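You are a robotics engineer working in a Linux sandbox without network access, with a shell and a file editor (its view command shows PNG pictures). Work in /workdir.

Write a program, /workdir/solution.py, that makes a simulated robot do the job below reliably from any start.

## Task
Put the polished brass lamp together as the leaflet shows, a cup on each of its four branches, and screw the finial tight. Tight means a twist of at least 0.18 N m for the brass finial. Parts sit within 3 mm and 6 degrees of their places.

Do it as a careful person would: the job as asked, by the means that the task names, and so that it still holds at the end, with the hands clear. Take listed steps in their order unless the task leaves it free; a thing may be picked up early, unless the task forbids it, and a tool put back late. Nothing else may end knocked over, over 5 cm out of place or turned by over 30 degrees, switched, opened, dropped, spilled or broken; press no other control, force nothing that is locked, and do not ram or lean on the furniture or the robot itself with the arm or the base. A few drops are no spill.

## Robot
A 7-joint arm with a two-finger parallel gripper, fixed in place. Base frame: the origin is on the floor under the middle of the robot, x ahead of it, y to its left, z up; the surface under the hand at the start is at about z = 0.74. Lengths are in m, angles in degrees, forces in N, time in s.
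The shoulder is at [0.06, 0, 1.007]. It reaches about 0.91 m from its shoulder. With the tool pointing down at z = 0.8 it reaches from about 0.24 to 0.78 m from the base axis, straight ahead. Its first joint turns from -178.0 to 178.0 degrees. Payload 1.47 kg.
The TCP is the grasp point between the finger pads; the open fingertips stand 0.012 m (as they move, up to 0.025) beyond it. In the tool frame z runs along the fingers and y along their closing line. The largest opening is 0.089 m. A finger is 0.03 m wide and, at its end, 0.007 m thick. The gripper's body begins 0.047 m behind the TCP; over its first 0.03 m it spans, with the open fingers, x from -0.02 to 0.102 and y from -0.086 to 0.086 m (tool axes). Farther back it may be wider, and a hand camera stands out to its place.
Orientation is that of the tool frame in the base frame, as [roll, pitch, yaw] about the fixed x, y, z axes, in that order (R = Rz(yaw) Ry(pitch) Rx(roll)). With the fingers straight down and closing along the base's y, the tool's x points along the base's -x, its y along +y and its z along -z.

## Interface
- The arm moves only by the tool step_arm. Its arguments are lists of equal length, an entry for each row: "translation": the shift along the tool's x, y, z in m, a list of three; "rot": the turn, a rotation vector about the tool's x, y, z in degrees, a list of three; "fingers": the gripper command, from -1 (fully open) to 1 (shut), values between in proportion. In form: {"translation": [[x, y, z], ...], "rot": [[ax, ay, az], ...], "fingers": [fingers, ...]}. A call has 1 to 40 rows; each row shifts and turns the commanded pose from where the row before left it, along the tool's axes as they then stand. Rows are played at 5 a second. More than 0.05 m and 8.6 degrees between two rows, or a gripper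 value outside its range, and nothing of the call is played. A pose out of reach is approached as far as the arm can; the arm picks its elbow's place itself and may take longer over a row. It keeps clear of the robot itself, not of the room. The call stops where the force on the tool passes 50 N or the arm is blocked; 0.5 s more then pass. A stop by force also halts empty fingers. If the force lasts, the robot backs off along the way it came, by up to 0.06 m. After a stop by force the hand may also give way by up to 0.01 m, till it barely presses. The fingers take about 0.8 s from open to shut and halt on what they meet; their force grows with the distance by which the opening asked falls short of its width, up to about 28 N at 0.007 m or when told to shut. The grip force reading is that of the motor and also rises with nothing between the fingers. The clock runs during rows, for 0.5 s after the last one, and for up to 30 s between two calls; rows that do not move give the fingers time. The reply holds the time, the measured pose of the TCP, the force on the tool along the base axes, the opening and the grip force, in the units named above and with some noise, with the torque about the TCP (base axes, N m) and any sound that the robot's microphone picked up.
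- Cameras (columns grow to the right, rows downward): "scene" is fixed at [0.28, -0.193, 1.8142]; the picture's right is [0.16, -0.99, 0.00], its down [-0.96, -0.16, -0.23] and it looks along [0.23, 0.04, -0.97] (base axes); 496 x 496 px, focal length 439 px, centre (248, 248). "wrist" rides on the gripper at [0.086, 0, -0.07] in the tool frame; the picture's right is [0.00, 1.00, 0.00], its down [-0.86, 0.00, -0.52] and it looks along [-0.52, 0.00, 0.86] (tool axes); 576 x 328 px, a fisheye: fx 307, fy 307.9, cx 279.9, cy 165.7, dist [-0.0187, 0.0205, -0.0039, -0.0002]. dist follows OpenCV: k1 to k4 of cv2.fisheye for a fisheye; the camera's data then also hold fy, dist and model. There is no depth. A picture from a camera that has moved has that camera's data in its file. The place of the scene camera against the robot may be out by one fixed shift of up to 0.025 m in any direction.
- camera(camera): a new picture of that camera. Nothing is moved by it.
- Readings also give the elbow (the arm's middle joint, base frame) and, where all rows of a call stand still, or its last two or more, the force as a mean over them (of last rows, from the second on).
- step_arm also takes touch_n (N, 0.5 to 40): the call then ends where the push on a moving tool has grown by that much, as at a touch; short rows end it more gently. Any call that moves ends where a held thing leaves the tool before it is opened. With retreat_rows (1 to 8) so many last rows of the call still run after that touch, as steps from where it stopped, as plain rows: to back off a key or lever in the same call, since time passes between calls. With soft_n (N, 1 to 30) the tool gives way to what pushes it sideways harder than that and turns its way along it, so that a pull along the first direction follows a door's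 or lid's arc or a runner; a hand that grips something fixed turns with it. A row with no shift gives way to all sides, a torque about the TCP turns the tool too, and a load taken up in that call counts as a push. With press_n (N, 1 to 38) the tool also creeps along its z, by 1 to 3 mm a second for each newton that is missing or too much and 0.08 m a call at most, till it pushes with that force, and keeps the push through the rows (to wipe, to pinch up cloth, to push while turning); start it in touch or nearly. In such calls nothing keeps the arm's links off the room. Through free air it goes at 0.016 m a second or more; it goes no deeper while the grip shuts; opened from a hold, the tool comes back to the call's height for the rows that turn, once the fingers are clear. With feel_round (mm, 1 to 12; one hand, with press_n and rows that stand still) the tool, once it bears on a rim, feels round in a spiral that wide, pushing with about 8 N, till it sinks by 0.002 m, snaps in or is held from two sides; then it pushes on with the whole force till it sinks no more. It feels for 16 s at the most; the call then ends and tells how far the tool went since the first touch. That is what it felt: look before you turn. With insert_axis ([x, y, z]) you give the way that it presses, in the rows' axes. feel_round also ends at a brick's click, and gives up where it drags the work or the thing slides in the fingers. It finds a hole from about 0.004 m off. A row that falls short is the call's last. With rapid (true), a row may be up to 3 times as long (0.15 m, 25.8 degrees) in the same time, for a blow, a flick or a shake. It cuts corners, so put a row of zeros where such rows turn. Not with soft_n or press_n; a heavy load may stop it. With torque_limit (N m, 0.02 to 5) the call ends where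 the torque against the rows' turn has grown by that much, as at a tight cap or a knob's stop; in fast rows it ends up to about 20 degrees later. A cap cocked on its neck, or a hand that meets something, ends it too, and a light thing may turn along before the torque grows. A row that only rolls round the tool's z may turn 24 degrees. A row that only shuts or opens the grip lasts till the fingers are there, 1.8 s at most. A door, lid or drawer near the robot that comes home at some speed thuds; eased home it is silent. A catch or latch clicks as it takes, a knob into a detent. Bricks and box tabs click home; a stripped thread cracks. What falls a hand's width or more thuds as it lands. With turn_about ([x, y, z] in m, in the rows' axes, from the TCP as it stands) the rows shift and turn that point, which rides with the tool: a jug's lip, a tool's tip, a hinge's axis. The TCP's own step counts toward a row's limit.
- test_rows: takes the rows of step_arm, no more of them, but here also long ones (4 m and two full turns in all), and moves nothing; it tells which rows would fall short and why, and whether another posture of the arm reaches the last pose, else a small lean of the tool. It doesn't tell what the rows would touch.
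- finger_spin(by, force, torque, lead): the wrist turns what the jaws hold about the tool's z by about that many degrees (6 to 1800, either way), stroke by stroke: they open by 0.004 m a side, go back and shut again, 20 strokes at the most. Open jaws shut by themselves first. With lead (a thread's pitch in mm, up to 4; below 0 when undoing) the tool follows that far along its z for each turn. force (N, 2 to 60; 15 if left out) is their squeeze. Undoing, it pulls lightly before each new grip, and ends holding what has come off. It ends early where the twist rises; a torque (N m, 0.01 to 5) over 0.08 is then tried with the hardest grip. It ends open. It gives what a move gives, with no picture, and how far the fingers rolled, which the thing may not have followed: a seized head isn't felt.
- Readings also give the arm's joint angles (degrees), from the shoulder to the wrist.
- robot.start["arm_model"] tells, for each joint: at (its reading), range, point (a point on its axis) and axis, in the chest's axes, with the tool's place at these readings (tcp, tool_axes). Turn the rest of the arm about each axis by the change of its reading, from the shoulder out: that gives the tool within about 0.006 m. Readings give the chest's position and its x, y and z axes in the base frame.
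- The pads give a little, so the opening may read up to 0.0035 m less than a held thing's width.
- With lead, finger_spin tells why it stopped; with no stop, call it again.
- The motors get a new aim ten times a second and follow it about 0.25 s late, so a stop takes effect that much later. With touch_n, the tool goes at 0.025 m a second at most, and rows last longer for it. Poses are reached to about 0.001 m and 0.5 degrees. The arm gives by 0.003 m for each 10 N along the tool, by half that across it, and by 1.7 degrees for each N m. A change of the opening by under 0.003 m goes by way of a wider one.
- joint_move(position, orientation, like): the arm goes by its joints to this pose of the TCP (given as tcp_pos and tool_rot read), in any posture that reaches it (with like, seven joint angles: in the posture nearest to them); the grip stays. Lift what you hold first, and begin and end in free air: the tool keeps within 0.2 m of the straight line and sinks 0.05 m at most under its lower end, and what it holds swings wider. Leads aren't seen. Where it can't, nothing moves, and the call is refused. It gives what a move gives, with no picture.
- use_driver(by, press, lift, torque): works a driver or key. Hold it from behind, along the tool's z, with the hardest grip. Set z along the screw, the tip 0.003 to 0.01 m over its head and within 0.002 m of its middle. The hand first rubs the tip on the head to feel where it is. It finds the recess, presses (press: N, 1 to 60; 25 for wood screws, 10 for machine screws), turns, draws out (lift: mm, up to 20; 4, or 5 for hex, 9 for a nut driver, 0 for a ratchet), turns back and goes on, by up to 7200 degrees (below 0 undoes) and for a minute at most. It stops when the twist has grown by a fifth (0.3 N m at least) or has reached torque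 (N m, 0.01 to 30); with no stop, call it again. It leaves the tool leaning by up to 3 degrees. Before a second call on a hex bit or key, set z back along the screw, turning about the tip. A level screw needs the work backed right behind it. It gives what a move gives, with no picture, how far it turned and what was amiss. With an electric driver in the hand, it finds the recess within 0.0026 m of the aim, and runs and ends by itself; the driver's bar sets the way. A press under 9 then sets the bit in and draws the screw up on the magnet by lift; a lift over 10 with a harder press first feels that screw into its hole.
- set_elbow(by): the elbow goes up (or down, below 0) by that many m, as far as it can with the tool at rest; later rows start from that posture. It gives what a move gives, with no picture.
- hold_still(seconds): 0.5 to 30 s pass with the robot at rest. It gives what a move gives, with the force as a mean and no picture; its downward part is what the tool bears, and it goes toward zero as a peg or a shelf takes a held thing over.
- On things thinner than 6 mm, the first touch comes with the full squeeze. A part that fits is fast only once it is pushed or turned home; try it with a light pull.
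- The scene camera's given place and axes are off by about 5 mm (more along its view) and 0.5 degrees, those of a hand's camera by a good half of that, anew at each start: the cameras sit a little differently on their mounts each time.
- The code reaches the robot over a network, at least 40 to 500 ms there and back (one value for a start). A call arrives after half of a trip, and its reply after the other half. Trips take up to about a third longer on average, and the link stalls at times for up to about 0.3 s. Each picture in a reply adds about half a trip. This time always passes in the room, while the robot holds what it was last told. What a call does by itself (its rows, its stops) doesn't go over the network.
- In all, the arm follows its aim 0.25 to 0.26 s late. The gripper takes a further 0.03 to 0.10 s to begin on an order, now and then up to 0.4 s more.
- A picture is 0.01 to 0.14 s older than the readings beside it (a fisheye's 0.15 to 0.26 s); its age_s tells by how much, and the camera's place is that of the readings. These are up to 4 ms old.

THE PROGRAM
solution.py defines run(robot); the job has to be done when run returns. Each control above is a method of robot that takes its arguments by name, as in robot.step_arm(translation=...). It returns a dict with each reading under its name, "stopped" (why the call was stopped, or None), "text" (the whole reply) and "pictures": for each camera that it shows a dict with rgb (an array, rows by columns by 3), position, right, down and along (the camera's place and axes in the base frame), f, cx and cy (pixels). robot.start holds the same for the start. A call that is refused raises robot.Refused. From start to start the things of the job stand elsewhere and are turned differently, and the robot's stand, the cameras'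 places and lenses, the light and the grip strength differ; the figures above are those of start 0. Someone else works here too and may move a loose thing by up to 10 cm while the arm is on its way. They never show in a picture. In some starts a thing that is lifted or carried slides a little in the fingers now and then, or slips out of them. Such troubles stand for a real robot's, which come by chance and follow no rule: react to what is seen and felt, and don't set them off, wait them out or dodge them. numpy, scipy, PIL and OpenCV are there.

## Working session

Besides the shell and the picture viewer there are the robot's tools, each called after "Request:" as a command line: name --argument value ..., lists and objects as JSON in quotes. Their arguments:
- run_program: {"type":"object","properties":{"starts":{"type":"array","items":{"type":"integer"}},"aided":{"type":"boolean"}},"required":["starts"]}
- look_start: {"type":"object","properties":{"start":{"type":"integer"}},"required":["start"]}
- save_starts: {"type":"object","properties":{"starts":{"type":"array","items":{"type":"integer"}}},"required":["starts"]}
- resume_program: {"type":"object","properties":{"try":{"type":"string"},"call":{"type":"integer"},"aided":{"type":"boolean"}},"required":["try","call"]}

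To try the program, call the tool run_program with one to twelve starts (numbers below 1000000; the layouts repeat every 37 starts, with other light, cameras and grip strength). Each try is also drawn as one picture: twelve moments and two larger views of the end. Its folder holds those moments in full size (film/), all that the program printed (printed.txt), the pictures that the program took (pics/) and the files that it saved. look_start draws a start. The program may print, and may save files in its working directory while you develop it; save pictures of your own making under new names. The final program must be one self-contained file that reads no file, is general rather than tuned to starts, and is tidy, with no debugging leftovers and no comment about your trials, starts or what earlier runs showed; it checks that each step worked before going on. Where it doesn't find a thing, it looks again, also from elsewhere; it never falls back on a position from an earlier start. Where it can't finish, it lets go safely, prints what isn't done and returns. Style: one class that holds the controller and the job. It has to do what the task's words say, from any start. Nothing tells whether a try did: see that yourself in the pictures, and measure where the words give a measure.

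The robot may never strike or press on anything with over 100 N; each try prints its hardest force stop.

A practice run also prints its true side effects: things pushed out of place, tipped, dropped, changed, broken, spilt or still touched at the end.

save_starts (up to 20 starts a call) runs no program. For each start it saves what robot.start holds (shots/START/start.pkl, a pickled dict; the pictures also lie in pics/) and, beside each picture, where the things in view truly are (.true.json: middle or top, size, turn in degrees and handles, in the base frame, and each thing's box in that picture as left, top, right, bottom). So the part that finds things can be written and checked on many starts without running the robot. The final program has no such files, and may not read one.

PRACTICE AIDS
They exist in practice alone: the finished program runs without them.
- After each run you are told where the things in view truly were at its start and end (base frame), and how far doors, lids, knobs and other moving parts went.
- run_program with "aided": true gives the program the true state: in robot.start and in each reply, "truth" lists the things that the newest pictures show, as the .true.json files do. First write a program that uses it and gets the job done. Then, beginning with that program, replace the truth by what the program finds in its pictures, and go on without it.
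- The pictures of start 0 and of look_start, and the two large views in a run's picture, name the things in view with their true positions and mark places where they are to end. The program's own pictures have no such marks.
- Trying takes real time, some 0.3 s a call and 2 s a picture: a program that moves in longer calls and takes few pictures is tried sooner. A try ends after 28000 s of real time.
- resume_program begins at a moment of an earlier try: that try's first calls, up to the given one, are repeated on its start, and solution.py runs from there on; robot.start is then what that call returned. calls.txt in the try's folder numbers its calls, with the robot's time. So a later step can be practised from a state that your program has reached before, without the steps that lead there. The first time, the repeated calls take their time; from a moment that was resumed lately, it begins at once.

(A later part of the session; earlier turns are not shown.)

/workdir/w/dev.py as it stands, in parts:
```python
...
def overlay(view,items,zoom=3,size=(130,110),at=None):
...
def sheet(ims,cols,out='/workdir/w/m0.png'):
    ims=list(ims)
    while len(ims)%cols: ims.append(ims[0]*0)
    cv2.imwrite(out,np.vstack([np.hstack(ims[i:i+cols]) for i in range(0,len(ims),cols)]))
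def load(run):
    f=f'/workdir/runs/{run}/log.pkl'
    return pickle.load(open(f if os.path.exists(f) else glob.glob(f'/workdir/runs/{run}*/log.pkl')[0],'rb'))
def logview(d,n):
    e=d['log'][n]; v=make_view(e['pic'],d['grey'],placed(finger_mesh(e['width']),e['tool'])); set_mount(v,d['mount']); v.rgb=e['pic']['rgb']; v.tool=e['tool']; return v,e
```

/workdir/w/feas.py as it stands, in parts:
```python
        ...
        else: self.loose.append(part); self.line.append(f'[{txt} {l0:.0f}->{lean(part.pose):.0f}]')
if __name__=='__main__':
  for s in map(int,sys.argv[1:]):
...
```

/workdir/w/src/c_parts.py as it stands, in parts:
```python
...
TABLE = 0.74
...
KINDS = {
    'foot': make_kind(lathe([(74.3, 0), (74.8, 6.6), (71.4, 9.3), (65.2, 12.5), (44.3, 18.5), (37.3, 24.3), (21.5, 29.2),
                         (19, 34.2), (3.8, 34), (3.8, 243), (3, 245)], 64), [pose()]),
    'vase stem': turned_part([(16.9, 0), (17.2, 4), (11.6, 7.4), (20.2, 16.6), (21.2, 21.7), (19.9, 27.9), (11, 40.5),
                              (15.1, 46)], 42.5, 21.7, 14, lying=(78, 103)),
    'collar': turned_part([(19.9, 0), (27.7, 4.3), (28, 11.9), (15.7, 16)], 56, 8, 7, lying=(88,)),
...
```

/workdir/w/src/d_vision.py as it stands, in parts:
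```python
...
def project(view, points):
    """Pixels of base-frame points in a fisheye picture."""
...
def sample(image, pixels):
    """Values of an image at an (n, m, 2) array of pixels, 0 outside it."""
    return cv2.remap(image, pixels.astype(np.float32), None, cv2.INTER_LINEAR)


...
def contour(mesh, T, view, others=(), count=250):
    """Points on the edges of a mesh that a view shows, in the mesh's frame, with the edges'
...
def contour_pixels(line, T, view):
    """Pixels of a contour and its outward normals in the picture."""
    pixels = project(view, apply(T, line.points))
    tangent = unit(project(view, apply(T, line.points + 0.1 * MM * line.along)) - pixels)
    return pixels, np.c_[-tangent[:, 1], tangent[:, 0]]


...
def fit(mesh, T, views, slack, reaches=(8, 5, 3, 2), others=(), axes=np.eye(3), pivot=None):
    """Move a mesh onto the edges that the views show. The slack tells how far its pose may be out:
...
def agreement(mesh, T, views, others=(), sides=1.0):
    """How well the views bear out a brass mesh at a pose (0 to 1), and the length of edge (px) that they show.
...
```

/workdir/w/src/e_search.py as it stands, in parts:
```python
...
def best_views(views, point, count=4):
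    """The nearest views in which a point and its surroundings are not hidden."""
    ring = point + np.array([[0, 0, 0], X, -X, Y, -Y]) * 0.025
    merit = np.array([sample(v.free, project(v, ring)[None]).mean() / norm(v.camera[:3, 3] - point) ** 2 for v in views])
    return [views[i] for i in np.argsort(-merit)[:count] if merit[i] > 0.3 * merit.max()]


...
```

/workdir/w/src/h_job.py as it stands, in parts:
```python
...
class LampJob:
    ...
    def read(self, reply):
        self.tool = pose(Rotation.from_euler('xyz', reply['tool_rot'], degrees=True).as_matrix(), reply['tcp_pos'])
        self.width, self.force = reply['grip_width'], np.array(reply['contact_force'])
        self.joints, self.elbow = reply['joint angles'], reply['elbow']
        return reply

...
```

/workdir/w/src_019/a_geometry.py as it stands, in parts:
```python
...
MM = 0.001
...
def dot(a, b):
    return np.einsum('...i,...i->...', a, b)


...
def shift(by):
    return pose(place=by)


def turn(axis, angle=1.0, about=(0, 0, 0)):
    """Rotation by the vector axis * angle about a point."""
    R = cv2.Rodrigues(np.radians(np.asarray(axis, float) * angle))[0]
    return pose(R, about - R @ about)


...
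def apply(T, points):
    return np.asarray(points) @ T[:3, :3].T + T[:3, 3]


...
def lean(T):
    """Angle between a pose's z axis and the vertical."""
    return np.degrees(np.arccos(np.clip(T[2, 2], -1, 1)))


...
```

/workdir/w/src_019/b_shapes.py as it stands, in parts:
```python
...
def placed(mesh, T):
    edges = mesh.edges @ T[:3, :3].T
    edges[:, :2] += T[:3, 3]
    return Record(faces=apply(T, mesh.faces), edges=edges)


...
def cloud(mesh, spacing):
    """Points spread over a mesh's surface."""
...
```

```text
                                                                                                                                                                                                                                                                                                                                                                                                                                                                                                                                                                                                                                                                                                                                                                                                                                                                                                                                                                                                                                                                                                                                                                                                                                                                                                                                                                                                                                                                                                                                                                                                                                                                                                                                                                                                                                                                                                                                          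                                                                                                                                                                                                                                                                                                                                                                                                                                                                                                                                                                                                                                                        .

start 49: the program ran to its end; ended at 1662 s after 723 calls; force stops 0; side effects: none; picture: runs/020_start49/film.png
truly, at the start (base frame, m): lamp foot middle [0.582, -0.089, 0.862], turned 150.0 degrees; vase stem middle [0.414, -0.136, 0.763], turned 21.0 degrees; brass collar middle [0.464, 0.32, 0.748], turned 15.0 degrees; large oil dish middle [0.493, 0.124, 0.753], turned -14.0 degrees; beaded stem middle [0.329, 0.096, 0.759], turned -83.0 degrees; branch ring middle [0.574, 0.291, 0.75], turned -17.0 degrees; slim stem middle [0.408, 0.0, 0.755], turned -43.0 degrees; small oil dish middle [0.327, -0.124, 0.75], turned 177.0 degrees; lamp branch middle [0.479, -0.261, 0.763], turned -110.0 degrees; oil cup middle [0.545, -0.45, 0.754], turned 17.0 degrees; lamp branch middle [0.459, -0.514, 0.763], turned -44.0 degrees; oil cup middle [0.319, -0.262, 0.754], turned 103.0 degrees; lamp branch middle [0.361, -0.449, 0.763], turned -42.0 degrees; oil cup middle [0.697, -0.513, 0.754], turned 168.0 degrees; lamp branch middle [0.564, -0.35, 0.773], turned -180.0 degrees; oil cup middle [0.676, -0.432, 0.754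], turned 24.0 degrees
truly, at the end (base frame, m): lamp foot middle [0.582, -0.089, 0.862], turned 150.0 degrees; large oil dish middle [0.582, -0.089, 0.849], turned 53.0 degrees; branch ring middle [0.582, -0.089, 0.91], turned 23.0 degrees; slim stem middle [0.33, -0.097, 0.762], turned -21.0 degrees; small oil dish middle [0.327, -0.125, 0.75], turned 178.0 degrees; lamp branch middle [0.606, -0.145, 0.926], turned -67.0 degrees; oil cup middle [0.545, -0.45, 0.754], turned 17.0 degrees; lamp branch middle [0.525, -0.113, 0.926], turned -157.0 degrees; oil cup middle [0.319, -0.262, 0.754], turned 103.0 degrees; lamp branch middle [0.557, -0.033, 0.926], turned 113.0 degrees; oil cup middle [0.697, -0.513, 0.754], turned 168.0 degrees; lamp branch middle [0.638, -0.065, 0.926], turned 23.0 degrees; oil cup middle [0.676, -0.432, 0.754], turned 24.0 degrees; brass finial middle [0.413, -0.356, 0.77], turned 28.0 degrees; branch stand middle [0.593, -0.295, 0.756], turned -83.0 degrees; leaflet middle [0.835, -0.009, 0.873], turned -84.0 degrees
                                                                                                                                                                                                                                                                                                                                                                                                                                                                                                                                                                                                                                                                                                                                                                                                                                                                                                                                                                                                                                                                                                                                                                                                                                                                                                                                                                                 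                                                                                                                                                                                                                                                                                                                                                                                                                                                                                                                                                                                                                                                                                                                                                                                                                                                                                                                                                                                                                                                                                                                                                                                                                 .

start 51: the program ran to its end; ended at 1425 s after 643 calls; force stops 0; side effects: none; picture: runs/020_start51/film.png
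truly, at the start (base frame, m): lamp foot middle [0.537, -0.084, 0.862], turned 96.0 degrees; vase stem middle [0.387, -0.087, 0.763], turned -79.0 degrees; brass collar middle [0.576, 0.238, 0.748], turned -2.0 degrees; large oil dish middle [0.366, 0.073, 0.753], turned 84.0 degrees; beaded stem middle [0.36, 0.331, 0.759], turned -109.0 degrees; branch ring middle [0.383, 0.207, 0.75], turned -145.0 degrees; slim stem middle [0.314, -0.038, 0.755], turned -28.0 degrees; small oil dish middle [0.364, -0.218, 0.75], turned -86.0 degrees; lamp branch middle [0.592, -0.408, 0.757], turned -125.0 degrees; oil cup middle [0.595, -0.471, 0.754], turned 25.0 degrees; lamp branch middle [0.561, -0.54, 0.763], turned -178.0 degrees; oil cup middle [0.311, -0.099, 0.754], turned -87.0 degrees; lamp branch middle [0.574, -0.258, 0.763], turned 1.0 degrees; oil cup middle [0.437, -0.549, 0.754], turned 159.0 degrees; lamp branch middle [0.294, -0.34, 0.763], turned -105.0 degrees; oil cup middle [0.443, -0.475, 0.754], turned -101.0 degrees
truly, at the end (base frame, m): lamp foot middle [0.537, -0.084, 0.862], turned 96.0 degrees; large oil dish middle [0.537, -0.085, 0.849], turned 128.0 degrees; branch ring middle [0.537, -0.084, 0.91], turned -154.0 degrees; small oil dish middle [0.538, -0.085, 0.96], turned -73.0 degrees; lamp branch middle [0.564, -0.138, 0.926], turned -64.0 degrees; oil cup middle [0.625, -0.04, 0.936], turned 68.0 degrees; lamp branch middle [0.51, -0.028, 0.926], turned 116.0 degrees; oil cup middle [0.494, 0.005, 0.936], turned -91.0 degrees; lamp branch middle [0.592, -0.056, 0.926], turned 26.0 degrees; oil cup middle [0.448, -0.127, 0.936], turned -158.0 degrees; lamp branch middle [0.482, -0.111, 0.926], turned -154.0 degrees; oil cup middle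 [0.581, -0.172, 0.936], turned -74.0 degrees; brass finial middle [0.537, -0.084, 1.0], turned -105.0 degrees; leaflet middle [0.746, -0.016, 0.873], turned -90.0 degrees; branch stand middle [0.54, -0.35, 0.756], turned -90.0 degrees
                                                                                                                                                                                                                                                                                                                                                                                                                                                                                                                                                                                                                                                                                                                                                                                                                                                                                                                                                                                                                                                                                                                                                                                                                                                                                                                                                                                                                                                                                                                                                                                                                                                                                                                                                                                                                                                                                                                                                                                                                                                                                                                                                                                                                                                    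                                                                                                                                                                                                                                                                                                                                              .

start 54: the program ran to its end; ended at 1436 s after 650 calls; force stops 0; side effects: none; picture: runs/020_start54/film.png
truly, at the start (base frame, m): lamp foot middle [0.514, 0.091, 0.862], turned -147.0 degrees; vase stem middle [0.452, 0.286, 0.763], turned 143.0 degrees; brass collar middle [0.363, 0.297, 0.748], turned 11.0 degrees; large oil dish middle [0.416, 0.507, 0.753], turned -16.0 degrees; beaded stem middle [0.291, 0.537, 0.759], turned 68.0 degrees; branch ring middle [0.664, 0.401, 0.75], turned -147.0 degrees; slim stem middle [0.266, 0.298, 0.755], turned -145.0 degrees; small oil dish middle [0.316, -0.048, 0.75], turned -120.0 degrees; lamp branch middle [0.551, -0.195, 0.763], turned -180.0 degrees; oil cup middle [0.289, -0.209, 0.754], turned 147.0 degrees; lamp branch middle [0.372, 0.144, 0.763], turned -88.0 degrees; oil cup middle [0.363, -0.4, 0.754], turned -144.0 degrees; lamp branch middle [0.444, -0.209, 0.748], turned 168.0 degrees; oil cup middle [0.399, -0.288, 0.754], turned 136.0 degrees; lamp branch middle [0.559, -0.107, 0.78], turned -90.0 degrees; oil cup middle [0.678, -0.232, 0.754], turned 10.0 degrees
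truly, at the end (base frame, m): lamp foot middle [0.514, 0.09, 0.862], turned -147.0 degrees; large oil dish middle [0.513, 0.09, 0.849], turned 7.0 degrees; branch ring middle [0.515, 0.091, 0.91], turned 133.0 degrees; small oil dish middle [0.514, 0.09, 0.96], turned -78.0 degrees; lamp branch middle [0.559, 0.133, 0.926], turned 43.0 degrees; oil cup middle [0.448, 0.163, 0.936], turned -169.0 degrees; lamp branch middle [0.473, 0.136, 0.926], turned 133.0 degrees; oil cup middle [0.581, 0.02, 0.936], turned -86.0 degrees; lamp branch middle [0.469, 0.049, 0.926], turned -137.0 degrees; oil cup middle [0.442, 0.024, 0.936], turned 179.0 degrees; lamp branch middle [0.557, 0.046, 0.926], turned -47.0 degrees; oil cup middle [0.585, 0.158, 0.936], turned 38.0 degrees; brass finial middle [0.514, 0.09, 1.0], turned 102.0 degrees; leaflet middle [0.801, 0.081, 0.873], turned -92.0 degrees; branch stand middle [0.49, -0.1, 0.756], turned -90.0 degrees
                                                                                                                                                                                                                                                                                                                                                                                                                                                                                                                                                                                                                                                                                                                                                                                                                                                                                                                                                                                                                                                                                                                                                                                                                                                                                                                                                                                                                                                                                        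                                                                                                                                                                                                                                                                                                                                                                                                                                                                                                                                                                                                                                                                                                                                                                                                                                                                                                                                                                                                                                                                                                          .

start 60: the program ran to its end; ended at 1426 s after 641 calls; force stops 0; side effects: none; picture: runs/020_start60/film.png
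truly, at the start (base frame, m): lamp foot middle [0.555, 0.01, 0.862], turned 5.0 degrees; vase stem middle [0.485, 0.314, 0.763], turned -36.0 degrees; brass collar middle [0.487, 0.452, 0.748], turned -97.0 degrees; large oil dish middle [0.627, 0.208, 0.753], turned 124.0 degrees; beaded stem middle [0.717, -0.037, 0.759], turned -48.0 degrees; branch ring middle [0.419, 0.1, 0.75], turned 8.0 degrees; slim stem middle [0.641, 0.337, 0.755], turned 144.0 degrees; small oil dish middle [0.389, -0.006, 0.75], turned -49.0 degrees; lamp branch middle [0.522, -0.279, 0.763], turned -1.0 degrees; oil cup middle [0.748, -0.302, 0.754], turned -84.0 degrees; lamp branch middle [0.706, -0.197, 0.767], turned 60.0 degrees; oil cup middle [0.457, -0.202, 0.754], turned 52.0 degrees; lamp branch middle [0.515, -0.377, 0.763], turned 125.0 degrees; oil cup middle [0.442, -0.363, 0.754], turned -90.0 degrees; lamp branch middle [0.616, -0.429, 0.763], turned -80.0 degrees; oil cup middle [0.382, -0.222, 0.754], turned -17.0 degrees
truly, at the end (base frame, m): lamp foot middle [0.555, 0.01, 0.862], turned 5.0 degrees; vase stem middle [0.554, 0.01, 0.797], turned 8.0 degrees; large oil dish middle [0.555, 0.009, 0.849], turned -174.0 degrees; beaded stem middle [0.555, 0.01, 0.881], turned -22.0 degrees; branch ring middle [0.554, 0.01, 0.91], turned -132.0 degrees; slim stem middle [0.555, 0.01, 0.935], turned 158.0 degrees; small oil dish middle [0.555, 0.01, 0.96], turned -50.0 degrees; lamp branch middle [0.595, 0.055, 0.926], turned 48.0 degrees; oil cup middle [0.48, 0.076, 0.936], turned -51.0 degrees; lamp branch middle [0.599, -0.031, 0.926], turned -42.0 degrees; oil cup middle [0.619, 0.083, 0.936], turned 84.0 degrees; lamp branch middle [0.513, -0.036, 0.926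], turned -132.0 degrees; oil cup middle [0.488, -0.063, 0.936], turned -42.0 degrees; lamp branch middle [0.508, 0.051, 0.926], turned 138.0 degrees; oil cup middle [0.627, -0.056, 0.936], turned 3.0 degrees; brass finial middle [0.555, 0.01, 1.0], turned 122.0 degrees
                                                                                                                                                                                                                                                                                                                                                                                                                                                                                                                                                                                                                                                                                                                                                                                                                                                                                                                                                                                                                                                                                                                                                                                                                                                                                                                                                                                                                                                                                                                                                                                                                                                                                                                                                                                                                                                                                                                                                                                                                                                                                                                                                                                                                 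                                                                                                                                                                                                                                                                                                                                                                                 .
```

```bash
cd /workdir; for r in runs/020_*; do echo "== $r"; grep "Trouble\|heard\|Not done\|assembled\|tighten\|seated.*False\|engage False" $r/printed.txt | sed 's/  */ /g' | cut -c1-130 | uniq -c | head -22; done
```

```text
== runs/020_start37
      1  981.7 #108 seated finial False q[39] off [-0.2 -0.1 8.3] 0.2 | true small oil dish d[-0.9 0.7 48.4] tilt 0 
      1  1205.6 #113 tighten True False 
      1 The lamp is assembled.
== runs/020_start41
      1  1395.8 #136 seated finial False q[35] off [-0.1 -0.1 7.8] 0.2 | true small oil dish d[-0.3 -0.4 47.9] tilt 0 
      1  1615.5 #141 tighten True False 
      1 The lamp is assembled.
== runs/020_start43
      1  1206.8 #120 seated finial False q[37] off [ 0.4 -0.3 8.2] 0.1 | true small oil dish d[ 0.6 0.9 48.2] tilt 0 
      1  1431.1 #125 tighten True False 
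      1 The lamp is assembled.
== runs/020_start44
      1 Trouble: the branch has slipped out of the fingers
      1  heard thud 847.7
      1 Trouble: the cup has slipped out of the fingers
      1  1603.9 #188 seated finial False q[34] off [0.1 0.1 7.8] 0.3 | true small oil dish d[-0.8 -0.4 47.9] tilt 0 
      1  1817.3 #193 tighten True False 
      1 Trouble: the cup has slipped out of the fingers
      1 The lamp is assembled.
== runs/020_start45
      1 Trouble: the small dish is not where it was seen
      1  1102.0 #134 seated finial False q[38] off [ 0.2 -0.6 7.8] 0.2 | true small oil dish d[-1.1 -0.7 47.8] tilt 0 
      1  1314.3 #139 tighten True False 
      1 The lamp is assembled.
== runs/020_start46
      1  975.5 #108 seated finial False q[37] off [ 0.2 -0.3 7.7] 0.0 | true small oil dish d[-0.5 -0.5 47.7] tilt 0 
      1  1194.0 #113 tighten True False 
      1 The lamp is assembled.
== runs/020_start47
      1 Trouble: the branch cannot be set down as it is held
      1  1417.0 #148 seated finial False q[39] off [ 0. -0.6 8. ] 0.4 | true small oil dish d[ 0.5 -0.9 48.1] tilt 0 
      1  1633.3 #153 tighten True False 
      1 The lamp is assembled.
== runs/020_start48
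      1 Trouble: the collar has slipped out of the fingers
      1 Trouble: the beaded stem is not where it was seen
      1  1357.2 #164 seated finial False q[37] off [-0.1 -0.3 7.2] 0.1 | true small oil dish d[-0.4 0.3 47.3] tilt 0 
      1  1564.0 #169 tighten True False 
      2 Trouble: the cup has slipped out of the fingers
      1 The lamp is assembled.
== runs/020_start49
      1  heard thud 123.5
      1 Trouble: the slim stem has slipped out of the fingers
      1  heard thud 449.5
      1 Trouble: the branch ring is not in the fingers as planned
      1 Trouble: the branch ring has slipped out of the fingers
      1  982.2 #128 seated slim stem False q[9] off [0. 0. 0.] 0.0 | true beaded stem d[ 0.3 -1.6 54. ] tilt 0 
      1 Trouble: no slim stem is to be seen
      1  1104.0 #148 seated slim stem False q[8] off [0. 0. 0.] 0.0 | true beaded stem d[ 0.5 -1.5 54. ] tilt 0 
      1 Trouble: no slim stem is to be seen
      1  1241.7 #172 seated slim stem False q[8] off [0. 0. 0.] 0.0 | true beaded stem d[ 0.6 -1.4 54.1] tilt 0 
      1 Trouble: no slim stem is to be seen
      1  1373.2 #194 seated slim stem False q[8] off [0. 0. 0.] 0.0 | true beaded stem d[ 0.5 -1.7 54. ] tilt 0 
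      1 Trouble: no slim stem is to be seen
      1  1511.2 #218 seated slim stem False q[8] off [0. 0. 0.] 0.0 | true beaded stem d[ 0.5 -1.7 54. ] tilt 0 
      1 Trouble: no slim stem is to be seen
      1  1631.3 #238 seated slim stem False q[11] off [0. 0. 0.] 0.0 | true beaded stem d[ 0.5 -1.5 54. ] tilt 0 
      1 Trouble: no slim stem is to be seen
      1 Not done: slim stem not on the lamp, small dish not on the lamp, finial not on the lamp, cup not on the lamp, cup not on the lamp,
== runs/020_start51
      1  975.0 #112 seated finial False q[38] off [0.1 0.3 8.2] 0.1 | true small oil dish d[-0.7 0.4 48.3] tilt 0 
      1  1190.3 #117 tighten True False 
      1 The lamp is assembled.
== runs/020_start54
      1 Trouble: the small dish is not where it was seen
      1  996.5 #122 seated finial False q[34] off [-0. 0.4 7.9] 0.2 | true brass finial d[0.4 0.2 1. ] tilt 0 
      1  1212.0 #127 tighten True False 
      1 The lamp is assembled.
== runs/020_start60
      1  986.6 #112 seated finial False q[40] off [-0.2 0. 7.7] 0.2 | true small oil dish d[-0.1 -0.3 47.7] tilt 0 
      1  1204.6 #117 tighten True False 
      1 The lamp is assembled.
```

```bash
cd /workdir; grep -n "PICK\|PLACE\|Trouble\|heard\|survey" runs/020_start49/printed.txt | sed 's/  */ /g' | cut -c1-330 | head -48; cat w/show.py
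```

```text
8: 73.0 #21 survey large dish 493,124 0 q60; small dish 328,-125 0 q57; branch ring 574,290 0 q52; collar 464,319 0 q78; cup 697,-514 0 q45; cup 677,-433 0 q47; cup 320,-263 0 q51; cup 546,-451 0 q48; vase stem 414,-136 0 q57; branch 460,-515 4 q38; branch 361,-450 4 q43; branch 479,-262 4 q57; beaded stem 329,96 0 q58; finial 4
9:== 73.0 PICK slim stem [408.1 -0.8 740. ] ln0.0 hd0 grip 24 pitch -10 cost 1.48 [-0.13 0.35 -0.22 -0.02 10. 0.13]
14: heard thud 123.5
15:Trouble: the slim stem has slipped out of the fingers
20: 158.4 #35 survey large dish 493,124 0 q60; small dish 328,-125 0 q55; branch ring 575,290 0 q52; collar 465,319 0 q79; cup 697,-514 0 q46; cup 676,-433 0 q49; cup 321,-263 0 q53; cup 546,-451 0 q48; vase stem 415,-136 0 q57; branch 460,-515 4 q40; branch 361,-450 4 q42; branch 479,-262 4 q59; beaded stem 329,95 0 q58; finial
21:== 158.4 PICK vase stem [ 414.6 -136.1 740. ] ln0.0 hd0 grip 42 pitch 0 cost 1.33 [-21. 0.38 -0.24 0. 0. 6. ]
27: 210.1 PLACE lamp [582.6 -89.2 774. ] ln0.0 hd-105 -42 cost 1.20 [-9.89 0.53 0.03 -0.43 -0.14 84.81]
49:== 247.3 PICK collar [464.7 318.8 740. ] ln0.0 hd-0 grip 56 pitch 0 cost 0.86 [38.23 0.52 -0.24 -0. -0. 6.77]
55: 272.5 PLACE lamp [582.7 -89.2 820. ] ln0.0 hd90 -42 cost 0.81 [ -9.63 0.53 0.02 0.84 0.08 -80.76]
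78:== 307.2 PICK large dish [493. 124.1 740. ] ln0.0 hd-0 grip 26 pitch -0 cost 1.41 [15.99 0.45 -0.23 0. -0. -0.99]
85: 336.4 PLACE lamp [582.5 -89. 836. ] ln0.0 hd-105 -42 cost 1.48 [-9.6 0.53 0.03 -0.69 -0.46 84.82]
108:== 372.7 PICK beaded stem [329.3 95.2 740. ] ln0.0 hd-0 grip 32 pitch 0 cost 0.95 [19.47 0.29 -0.23 -0. 0. -4.47]
114: 398.1 PLACE lamp [582.7 -89. 862. ] ln0.0 hd90 -42 cost 0.82 [ -9.56 0.53 0.04 0.48 0.58 -80.27]
135:== 425.2 PICK branch ring [574.7 290.2 740. ] ln0.0 hd73 grip 57 pitch -0 cost 0.87 [29.41 0.59 -0.24 0. 0. 0.59]
140: heard thud 449.5
142:Trouble: the branch ring is not in the fingers as planned
143:Trouble: the branch ring has slipped out of the fingers
150: 523.0 #82 survey small dish 328,-125 0 q53; branch ring 606,130 0 q53; cup 697,-515 0 q46; cup 676,-434 0 q49; cup 546,-451 0 q48; cup 320,-263 0 q53; branch 460,-515 4 q40; branch 361,-450 4 q42; branch 479,-262 4 q54; finial 413,-357 0 q48; branch 564,-351 5 q43 
151:== 523.0 PICK branch ring [605.8 129.7 740. ] ln0.0 hd64 grip 57 pitch -0 cost 0.83 [13.37 0.56 -0.24 0. 0. 1.63]
157: 575.2 PLACE lamp [582.5 -89.5 900. ] ln0.0 hd120 -42 cost 0.81 [-9.81 0.53 0.02 -0.27 0.21 81.21]
175:== 609.7 PICK branch [ 606.4 -350.9 769.9] ln5.4 hd-180 grip 7 pitch -5 cost 0.88 [ -34.11 0.63 -0.21 5.84 -8.12 -145.85]
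181: 635.4 PLACE lamp [598.7 -80.8 920. ] ln0.0 hd30 None cost 0.25 [-6.94 0.56 0.01 -3.27 3.51 36.59]
198:== 675.1 PICK branch [ 429.1 -485.7 759.4] ln4.2 hd-44 grip 7 pitch 4 cost 0.71 [-52.41 0.64 -0.22 -0. -0. 8.57]
204: 720.7 PLACE lamp [565.6 -98. 920.2] ln0.5 hd-155 None cost 0.54 [ -12.54 0.5 0.01 -2.57 2.78 -142.09]
224:== 772.3 PICK branch [ 492.9 -221.7 759.4] ln4.2 hd-109 grip 7 pitch 4 cost 0.92 [-29.12 0.49 -0.22 -0. 0. -79.97]
230: 817.9 PLACE lamp [ 589.2 -106.1 921. ] ln0.2 hd-67 None cost 0.15 [-12.64 0.55 0.01 -3.51 -2.48 -54.37]
256:== 853.5 PICK branch [ 330.1 -421.5 759.4] ln4.2 hd-43 grip 7 pitch 4 cost 0.30 [-56.64 0.53 -0.22 0. 0. 14.11]
262: 902.6 PLACE lamp [575.1 -72.7 921. ] ln0.3 hd113 None cost 0.24 [ -5.75 0.51 0.01 3.44 2.02 119.14]
305:Trouble: no slim stem is to be seen
325: 1063.4 #144 survey small dish 328,-125 0 q54; cup 697,-514 0 q45; cup 676,-433 0 q48; cup 320,-263 0 q53; cup 546,-451 0 q48; finial 413,-357 0 q45 
343:Trouble: no slim stem is to be seen
363: 1199.0 #168 survey small dish 328,-125 0 q54; cup 697,-515 0 q46; cup 677,-433 0 q49; cup 546,-451 0 q49; cup 320,-263 0 q53; finial 413,-357 0 q44 
381:Trouble: no slim stem is to be seen
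401: 1330.8 #190 survey small dish 328,-125 0 q52; cup 698,-515 0 q46; cup 677,-433 0 q47; cup 546,-451 0 q50; cup 320,-263 0 q46; finial 413,-357 0 q36 
419:Trouble: no slim stem is to be seen
439: 1470.5 #214 survey small dish 328,-125 0 q54; cup 698,-515 0 q46; cup 677,-433 0 q49; cup 547,-451 0 q45; cup 320,-263 0 q51; finial 413,-357 0 q44 
457:Trouble: no slim stem is to be seen
477: 1588.6 #234 survey small dish 328,-126 0 q51; cup 697,-515 0 q45; cup 676,-433 0 q48; cup 320,-263 0 q50; cup 546,-451 0 q50; finial 413,-357 0 q46 
495:Trouble: no slim stem is to be seen
# show.py run n n n ... [z=zoom] [raw] [c=cols]
exec(open('/workdir/w/dev.py').read())
a=sys.argv[2:]; o=dict(x.split('=') for x in a if '=' in x); ns=[int(x) for x in a if x.isdigit()]
d=load(sys.argv[1]); ims=[]; z=float(o.get('z',1.4))
for n in ns:
    v,e=logview(d,n)
    things=[] if 'raw' in a or not e['marks'] else [(KINDS[nm].mesh,T) for nm,T in e['marks'][int(o.get('m',-1))][1] if nm]
    items=[(contour(m,T,v,[apply(T2,m2.faces) for m2,T2 in things if T2 is not T and norm((T-T2)[:3,3])<0.25]),T) for m,T in things]; items=[i for i in items if len(i[0].points)]
    box=[int(x) for x in o.get('box','0,0,576,328').split(',')]
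    size=(box[2]-box[0],box[3]-box[1]); at=np.array([box[0]+box[2],box[1]+box[3]])/2
    if not items: items=[(Record(points=np.zeros((1,3)),along=np.ones((1,3)),outer=[0]),pose())]
    im=overlay(v,items,z,size,at); cv2.putText(im,f'#{n} t{e["t"]:.0f}',(4,16),0,0.55,(255,255,255),1); ims.append(im)
sheet(ims,int(o.get('c',min(2,len(ims)))))
```

View /workdir/runs/020_start49/film.png

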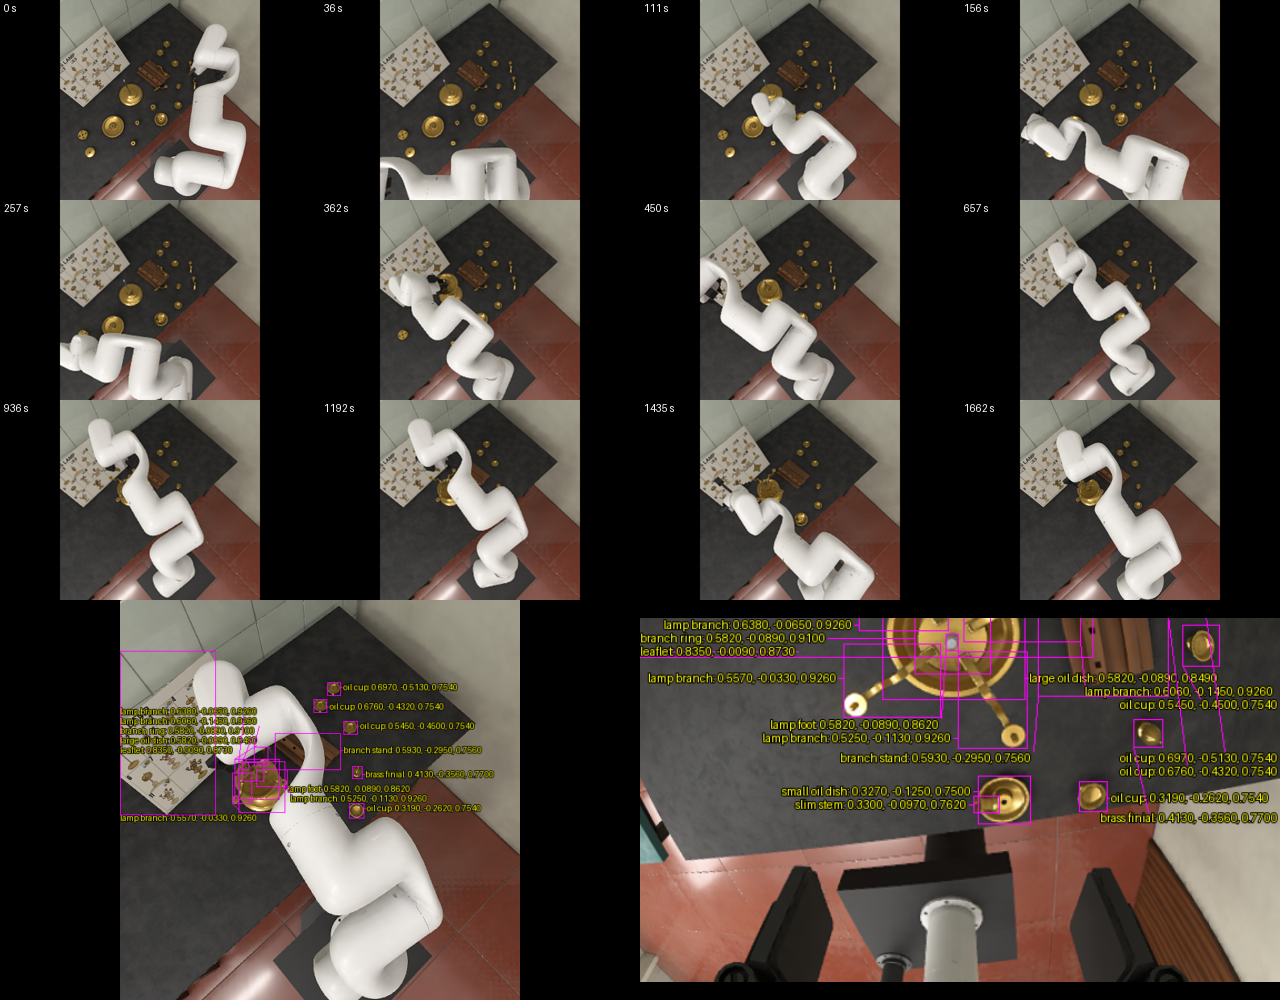

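```bash
cd /workdir; for r in 020_start44 020_start48 020_start49 019_start3 019_start33 019_start1; do echo "== $r"; python - $r <<'EOF'
import sys,re
L=[re.sub(' +',' ',l.strip()) for l in open(f'runs/{sys.argv[1]}/printed.txt')]
for i,l in enumerate(L):
    if 'slipped' in l:
        nm=l.split('the ')[1].split(' has')[0]
        p=next(x for x in L[i::-1] if 'PICK' in x); s=next((x for x in L[i:] if ' survey ' in x),'')
        print(' ',p[:75],'->',[x for x in s.split('survey')[-1].split(';') if nm in x or 'None' in x])
EOF
done; grep -n "" runs/020_start47/printed.txt | grep -B14 -A14 "cannot be set" | sed 's/  */ /g' | cut -c1-170
```

```text
== 020_start44
  == 669.4 PICK branch [222.8 472.5 745.9] ln90.7 hd-180 grip 71 pitch 90 cos -> [' branch 179,480 91 q58', ' branch 833,22 4 q41', ' branch 667,295 4 q44', ' branch 634,121 6 q45']
  == 819.2 PICK cup [559.7 1. 740. ] ln0.0 hd-0 grip 46 pitch 0 cost 1.26 [ 0 -> [' cup 520,80 0 q65', ' cup 319,300 0 q60', ' cup 300,399 0 q52', ' cup 694,80 66 q41']
  == 1887.8 PICK cup [539. -0.6 740. ] ln0.0 hd-180 grip 46 pitch 0 cost 0.11 -> [' cup 300,399 0 q57', ' cup 319,299 0 q44', ' cup 523,-18 66 q37']
== 020_start48
  == 258.6 PICK collar [397.4 256.3 740. ] ln0.0 hd-0 grip 56 pitch -0 cost 0 -> [' collar 409,252 0 q71']
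  == 1631.8 PICK cup [ 499.3 -605.4 740. ] ln0.0 hd0 grip 46 pitch 10 cost 0. -> [' cup 317,-470 0 q63', ' cup 396,-421 0 q67', ' cup 529,-576 180 q53']
  == 1723.0 PICK cup [ 529.3 -575.6 769. ] ln180.0 hd180 grip 22 pitch 138 co -> [' cup 395,-421 0 q66', ' cup 317,-470 0 q70', ' cup 541,-571 180 q58']
== 020_start49
  == 73.0 PICK slim stem [408.1 -0.8 740. ] ln0.0 hd0 grip 24 pitch -10 cost  -> []
  == 425.2 PICK branch ring [574.7 290.2 740. ] ln0.0 hd73 grip 57 pitch -0 c -> [' branch ring 606,130 0 q53']
== 019_start3
  == 1249.6 PICK finial [555.7 125. 740. ] ln0.0 hd-0 grip 32 pitch -10 cost  -> [' finial 592,258 86 q57']
  == 1985.1 PICK cup [ 420.8 -342.9 740. ] ln0.0 hd-0 grip 46 pitch 0 cost 0. -> [' cup 372,-268 0 q65', ' cup 330,-143 0 q48', ' cup 420,141 0 q64', ' cup 437,-314 66 q40']
== 019_start33
  == 235.1 PICK large dish [497. 253.6 740. ] ln0.0 hd0 grip 26 pitch -0 cost -> []
  == 1523.5 PICK cup [ 510.6 -375.2 740. ] ln0.0 hd0 grip 46 pitch -0 cost 0. -> [' cup 328,-325 0 q74', ' cup 340,322 0 q74', ' cup 351,-130 0 q55', ' cup 441,-326 66 q42']
== 019_start1
  == 1544.2 PICK cup [ 288.1 -223.9 740. ] ln0.0 hd-0 grip 46 pitch 0 cost 0. -> []
159: 546.3 #58 lower above 10.4 F [ 0. 0.5 -0.6] 
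160: 549.6 #58 pivot w 0.0558 F [ 1.2 -0.5 -3.2] 
161: 551.1 play 3 touch_n=7.9 [473. 512.2 934.1] F [ 0. -0.4 -4.2] T [-0.04, -0.02, 0.01] w 0.0558 
162: 552.4 play 3 touch_n=7.9 [473.8 512. 928.2] F [-1.4 -0.4 -2.1] T [0.01, 0.0, -0.03] w 0.0558 
163: 554.0 play 3 touch_n=7.9 [473.8 511.4 928. ] F [-1.4 0.6 -0.9] T [-0.02, 0.02, -0.01] w 0.0558 row 3: the force on the tool changed 
164: 554.0 #58 lower above 1.1 F [-1.4 0.6 -0.9] 
165: 556.2 #59 track branch ring+0 [471.9 515. 900.7] ln0.3 hd-2 q0.57 len674 | true branch ring d[-1.1 0. 0.7] tilt 0 
166: 556.2 #59 seated branch ring True q[56] off [0. 0. 0.] 0.0 | true branch ring d[-1.7 0.3 0. ] tilt 0 
167:== 556.2 PICK branch [758.5 382.5 745.9] ln90.7 hd-112 grip 21 pitch 111 cost 3.90 [ 24.31 0.75 -0.24 -16.69 -11.54 -45.21]
168: 568.3 #60 sight branch [758.1 382. 745.9] ln90.7 hd-112 q[53] | true lamp branch d[-1. 0.2 0.3] tilt 90 
169: 572.6 play 3 touch_n=5.0 [739.2 309.8 775.8] F [0.3 0.3 0. ] T [-0.01, 0.0, 0.02] w 0.0293 
170: 572.6 #61 sight branch [758. 382.2 745.9] ln90.7 hd-112 q[52] | true lamp branch d[-1.3 0.4 0.3] tilt 90 
171: 577.5 play 1 touch_n=5.0 [739.4 307.5 770.6] F [ 0.5 -0.1 -0.5] T [0.01, -0.04, -0.05] w 0.0293 
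172: 586.1 #62 find_in_hand [-12.1 -0.5 16.5] pitch 110.7 roll 0.0 w0.0209 q44>50 | true lamp branch d[-1. -0.4 -0.1] tilt 90 
173:Trouble: the branch cannot be set down as it is held
174: 591.0 PLACE table [758. 382.2 745.9] ln90.7 hd-112 cost -1.00 [ 24.3 0.75 -0.18 -17.28 -10.89 -45.57]
175: 595.4 #63 find_in_hand [-12. -0.1 16.5] pitch 110.6 roll 0.1 w0.0209 q51>53 | true lamp branch d[-1. 0.1 0.4] tilt 90 
176: 602.1 play 1 touch_n=2.9 [740.8 305.7 779. ] F [ 0.2 0. -0.3] T [-0.02, -0.02, -0.02] w 0.0209 
177: 603.4 play 3 touch_n=2.9 [742.1 306.1 772.9] F [-0.9 0.1 -1.3] T [-0.07, 0.0, -0.03] w 0.0209 
178: 604.9 play 3 touch_n=2.9 [741.4 306.1 770.1] F [0.3 0.4 2. ] T [-0.02, 0.0, 0.0] w 0.0209 row 3: the force on the tool changed 
179: 604.9 #63 lower above 0.0 F [0.3 0.4 2. ] 
180: 643.8 #75 track foot+5 [471.8 515.3 740. ] ln0.0 hd-0 q0.51 len3363 | true lamp foot d[-0.2 0.3 0.5] tilt 0 
181: 643.8 #75 track foot+5 [471.8 515.2 740. ] ln0.0 hd-0 q0.51 len3363 | true lamp foot d[-0.2 0.2 0.5] tilt 0 
182: 643.8 #75 track foot+5 [569.8 511.8 740. ] ln0.0 hd-0 q0.05 len3261 | true lamp foot d[97.8 -3.2 0.5] tilt 0 
183: 643.8 #75 track foot+5 [444.2 608.6 740. ] ln0.0 hd-0 q0.05 len3448 | true lamp foot d[-27.8 93.6 0.5] tilt 0 
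184: 667.1 #79 track foot+5 [472. 515.3 740. ] ln0.0 hd-0 q0.53 len5022 | true lamp foot d[0. 0.3 0.5] tilt 0 
185: 667.1 #79 track branch ring+0 [472.2 515.4 900. ] ln0.0 hd-3 q0.49 len2214 | true branch ring d[-0.8 0.4 0. ] tilt 0 
186: 667.1 #79 find_crown q[49] 
187: 667.1 #79 survey small dish 323,430 0 q65; branch 753,339 91 q48; cup 680,216 0 q56; branch 526,397 91 q53; cup 359,299 0 q67; cup 460,263 0 q65; cup 201,461 0 q70; 
```

```bash
cd /workdir; cat > w/ps.py <<'EOF'
exec(open('/workdir/w/dev.py').read())
def edge_field(view):
    """For each pixel: how clear an edge is there, as a vector at twice the angle of its normal."""
    gx, gy = view.slope[..., :3], view.slope[..., 4:7]
    field = np.dstack([dot(gx, gx) - dot(gy, gy), 2 * dot(gx, gy)]) / (dot(gx, gx) + dot(gy, gy) + 30)[..., None]
    return cv2.GaussianBlur(field, (0, 0), 0.8)


def find_perched(kind, host, views, others, cell=3 * MM):
    """The likeliest pose of a part that has fallen onto a host mesh, found by its edges alone, and its quality."""
    surface = cloud(host, 1.5 * MM)
    corner = surface.min(0) - 0.06
    index = ((surface - corner)[:, :2] / cell).astype(int)
    top = np.full(index.max(0) + 25, TABLE)
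    np.maximum.at(top, tuple(index.T), surface[:, 2])
    cells, fields, found = np.unique(index, axis=0), [edge_field(view) for view in views], []
    for rest, tilt, yaw in itertools.product(kind.rests, (0, 15, -15), range(0, 360, 20)):
        if kind.round and abs(rest[2, 2]) > 0.99 and (tilt < 0 or yaw and not tilt):
            continue
        T = turn(Z, yaw) @ turn(Y, tilt) @ rest
        body = apply(T, kind.shell[::3])
        under = cells[:, None] + np.round(body[:, :2] / cell).astype(int)
        places = np.c_[corner[:2] + (cells + 0.5) * cell, (top[under[..., 0], under[..., 1]] - body[:, 2]).max(1)]
        score, middle = 0, shift(places.mean(0)) @ T
        for view, field in zip(views, fields):
            line = contour(kind.mesh, middle, view, count=30)
            if len(line.points) > 5:
                x, y = contour_pixels(line, middle, view)[1].T
                pixels = project(view, places[:, None] + apply(T, line.points))
                score = score + dot(sample(field, pixels), np.c_[x * x - y * y, 2 * x * y]).mean(1)
        found.append((np.max(score), shift(places[np.argmax(score)]) @ T))
    poses = [fit(kind.mesh, T, views, (4, 4, 3, 10, 10, 10), (5, 4, 3, 2), others, pivot=kind.middle)
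             for _, T in sorted(found, key=lambda f: -f[0])[:15]]
    return max(((agreement(kind.mesh, T, views, others)[0], T) for T in poses), key=lambda f: f[0])
if __name__=='__main__':
    d=load(sys.argv[1]); a,n=int(sys.argv[2]),int(sys.argv[3]); views=[logview(d,i)[0] for i in range(a,a+n)]
    last=next(e for e in d['log'][a+n-1:] if any(m[0]=='survey' for m in e['marks'])); things=[m for m in last['marks'] if m[0]=='survey'][0][1]
    ims=[]
    for name in sys.argv[4:]:
      for nm,P in things:
        if nm in ('foot','large dish','small dish'):
            host=placed(KINDS[nm].mesh,P); close=best_views(views,P[:3,3],4); t0=time.time(); k=KINDS[name]
            q,T=find_perched(k,host,close,[host.faces]); print(name,'on',nm,f'q{q:.2f}',(apply(T,k.middle)*1e3).round(),f'ln{lean(T):.0f} {time.time()-t0:.0f}s',len(close))
            if nm=='small dish': ims+=[overlay(v,[(contour(k.mesh,T,v,[host.faces],40),T)],4,(90,90),project(v,P[:3,3])) for v in close]
    sheet(ims,4)
EOF
OMP_NUM_THREADS=1 python w/ps.py 020_start49 24 12 'slim stem' cup; python - <<'EOF'
exec(open('/workdir/w/dev.py').read())
d=load('020_start49')
for e in d['log'][24:36]:
    for t in e['truth']:
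        if 'slim' in t['name']: print(t); break
    else: continue
    break
EOF
```

```text
slim stem on foot q0.36 [530. -74. 772.] ln101 12s 4
slim stem on large dish q0.39 [496. 128. 779.] ln162 9s 4
slim stem on small dish q0.28 [ 327. -124.  774.] ln16 5s 4
cup on foot q0.38 [532. -71. 772.] ln76 11s 4
cup on large dish q0.35 [456. 117. 771.] ln70 11s 4
cup on small dish q0.33 [ 331. -139.  771.] ln164 5s 4
{'name': 'slim stem', 'centre': [0.33, -0.097, 0.762], 'size': [0.024, 0.024, 0.03], 'yaw': -21.0, 'tilt': 115, 'foot_top_z': [0.744, 0.781]}
```

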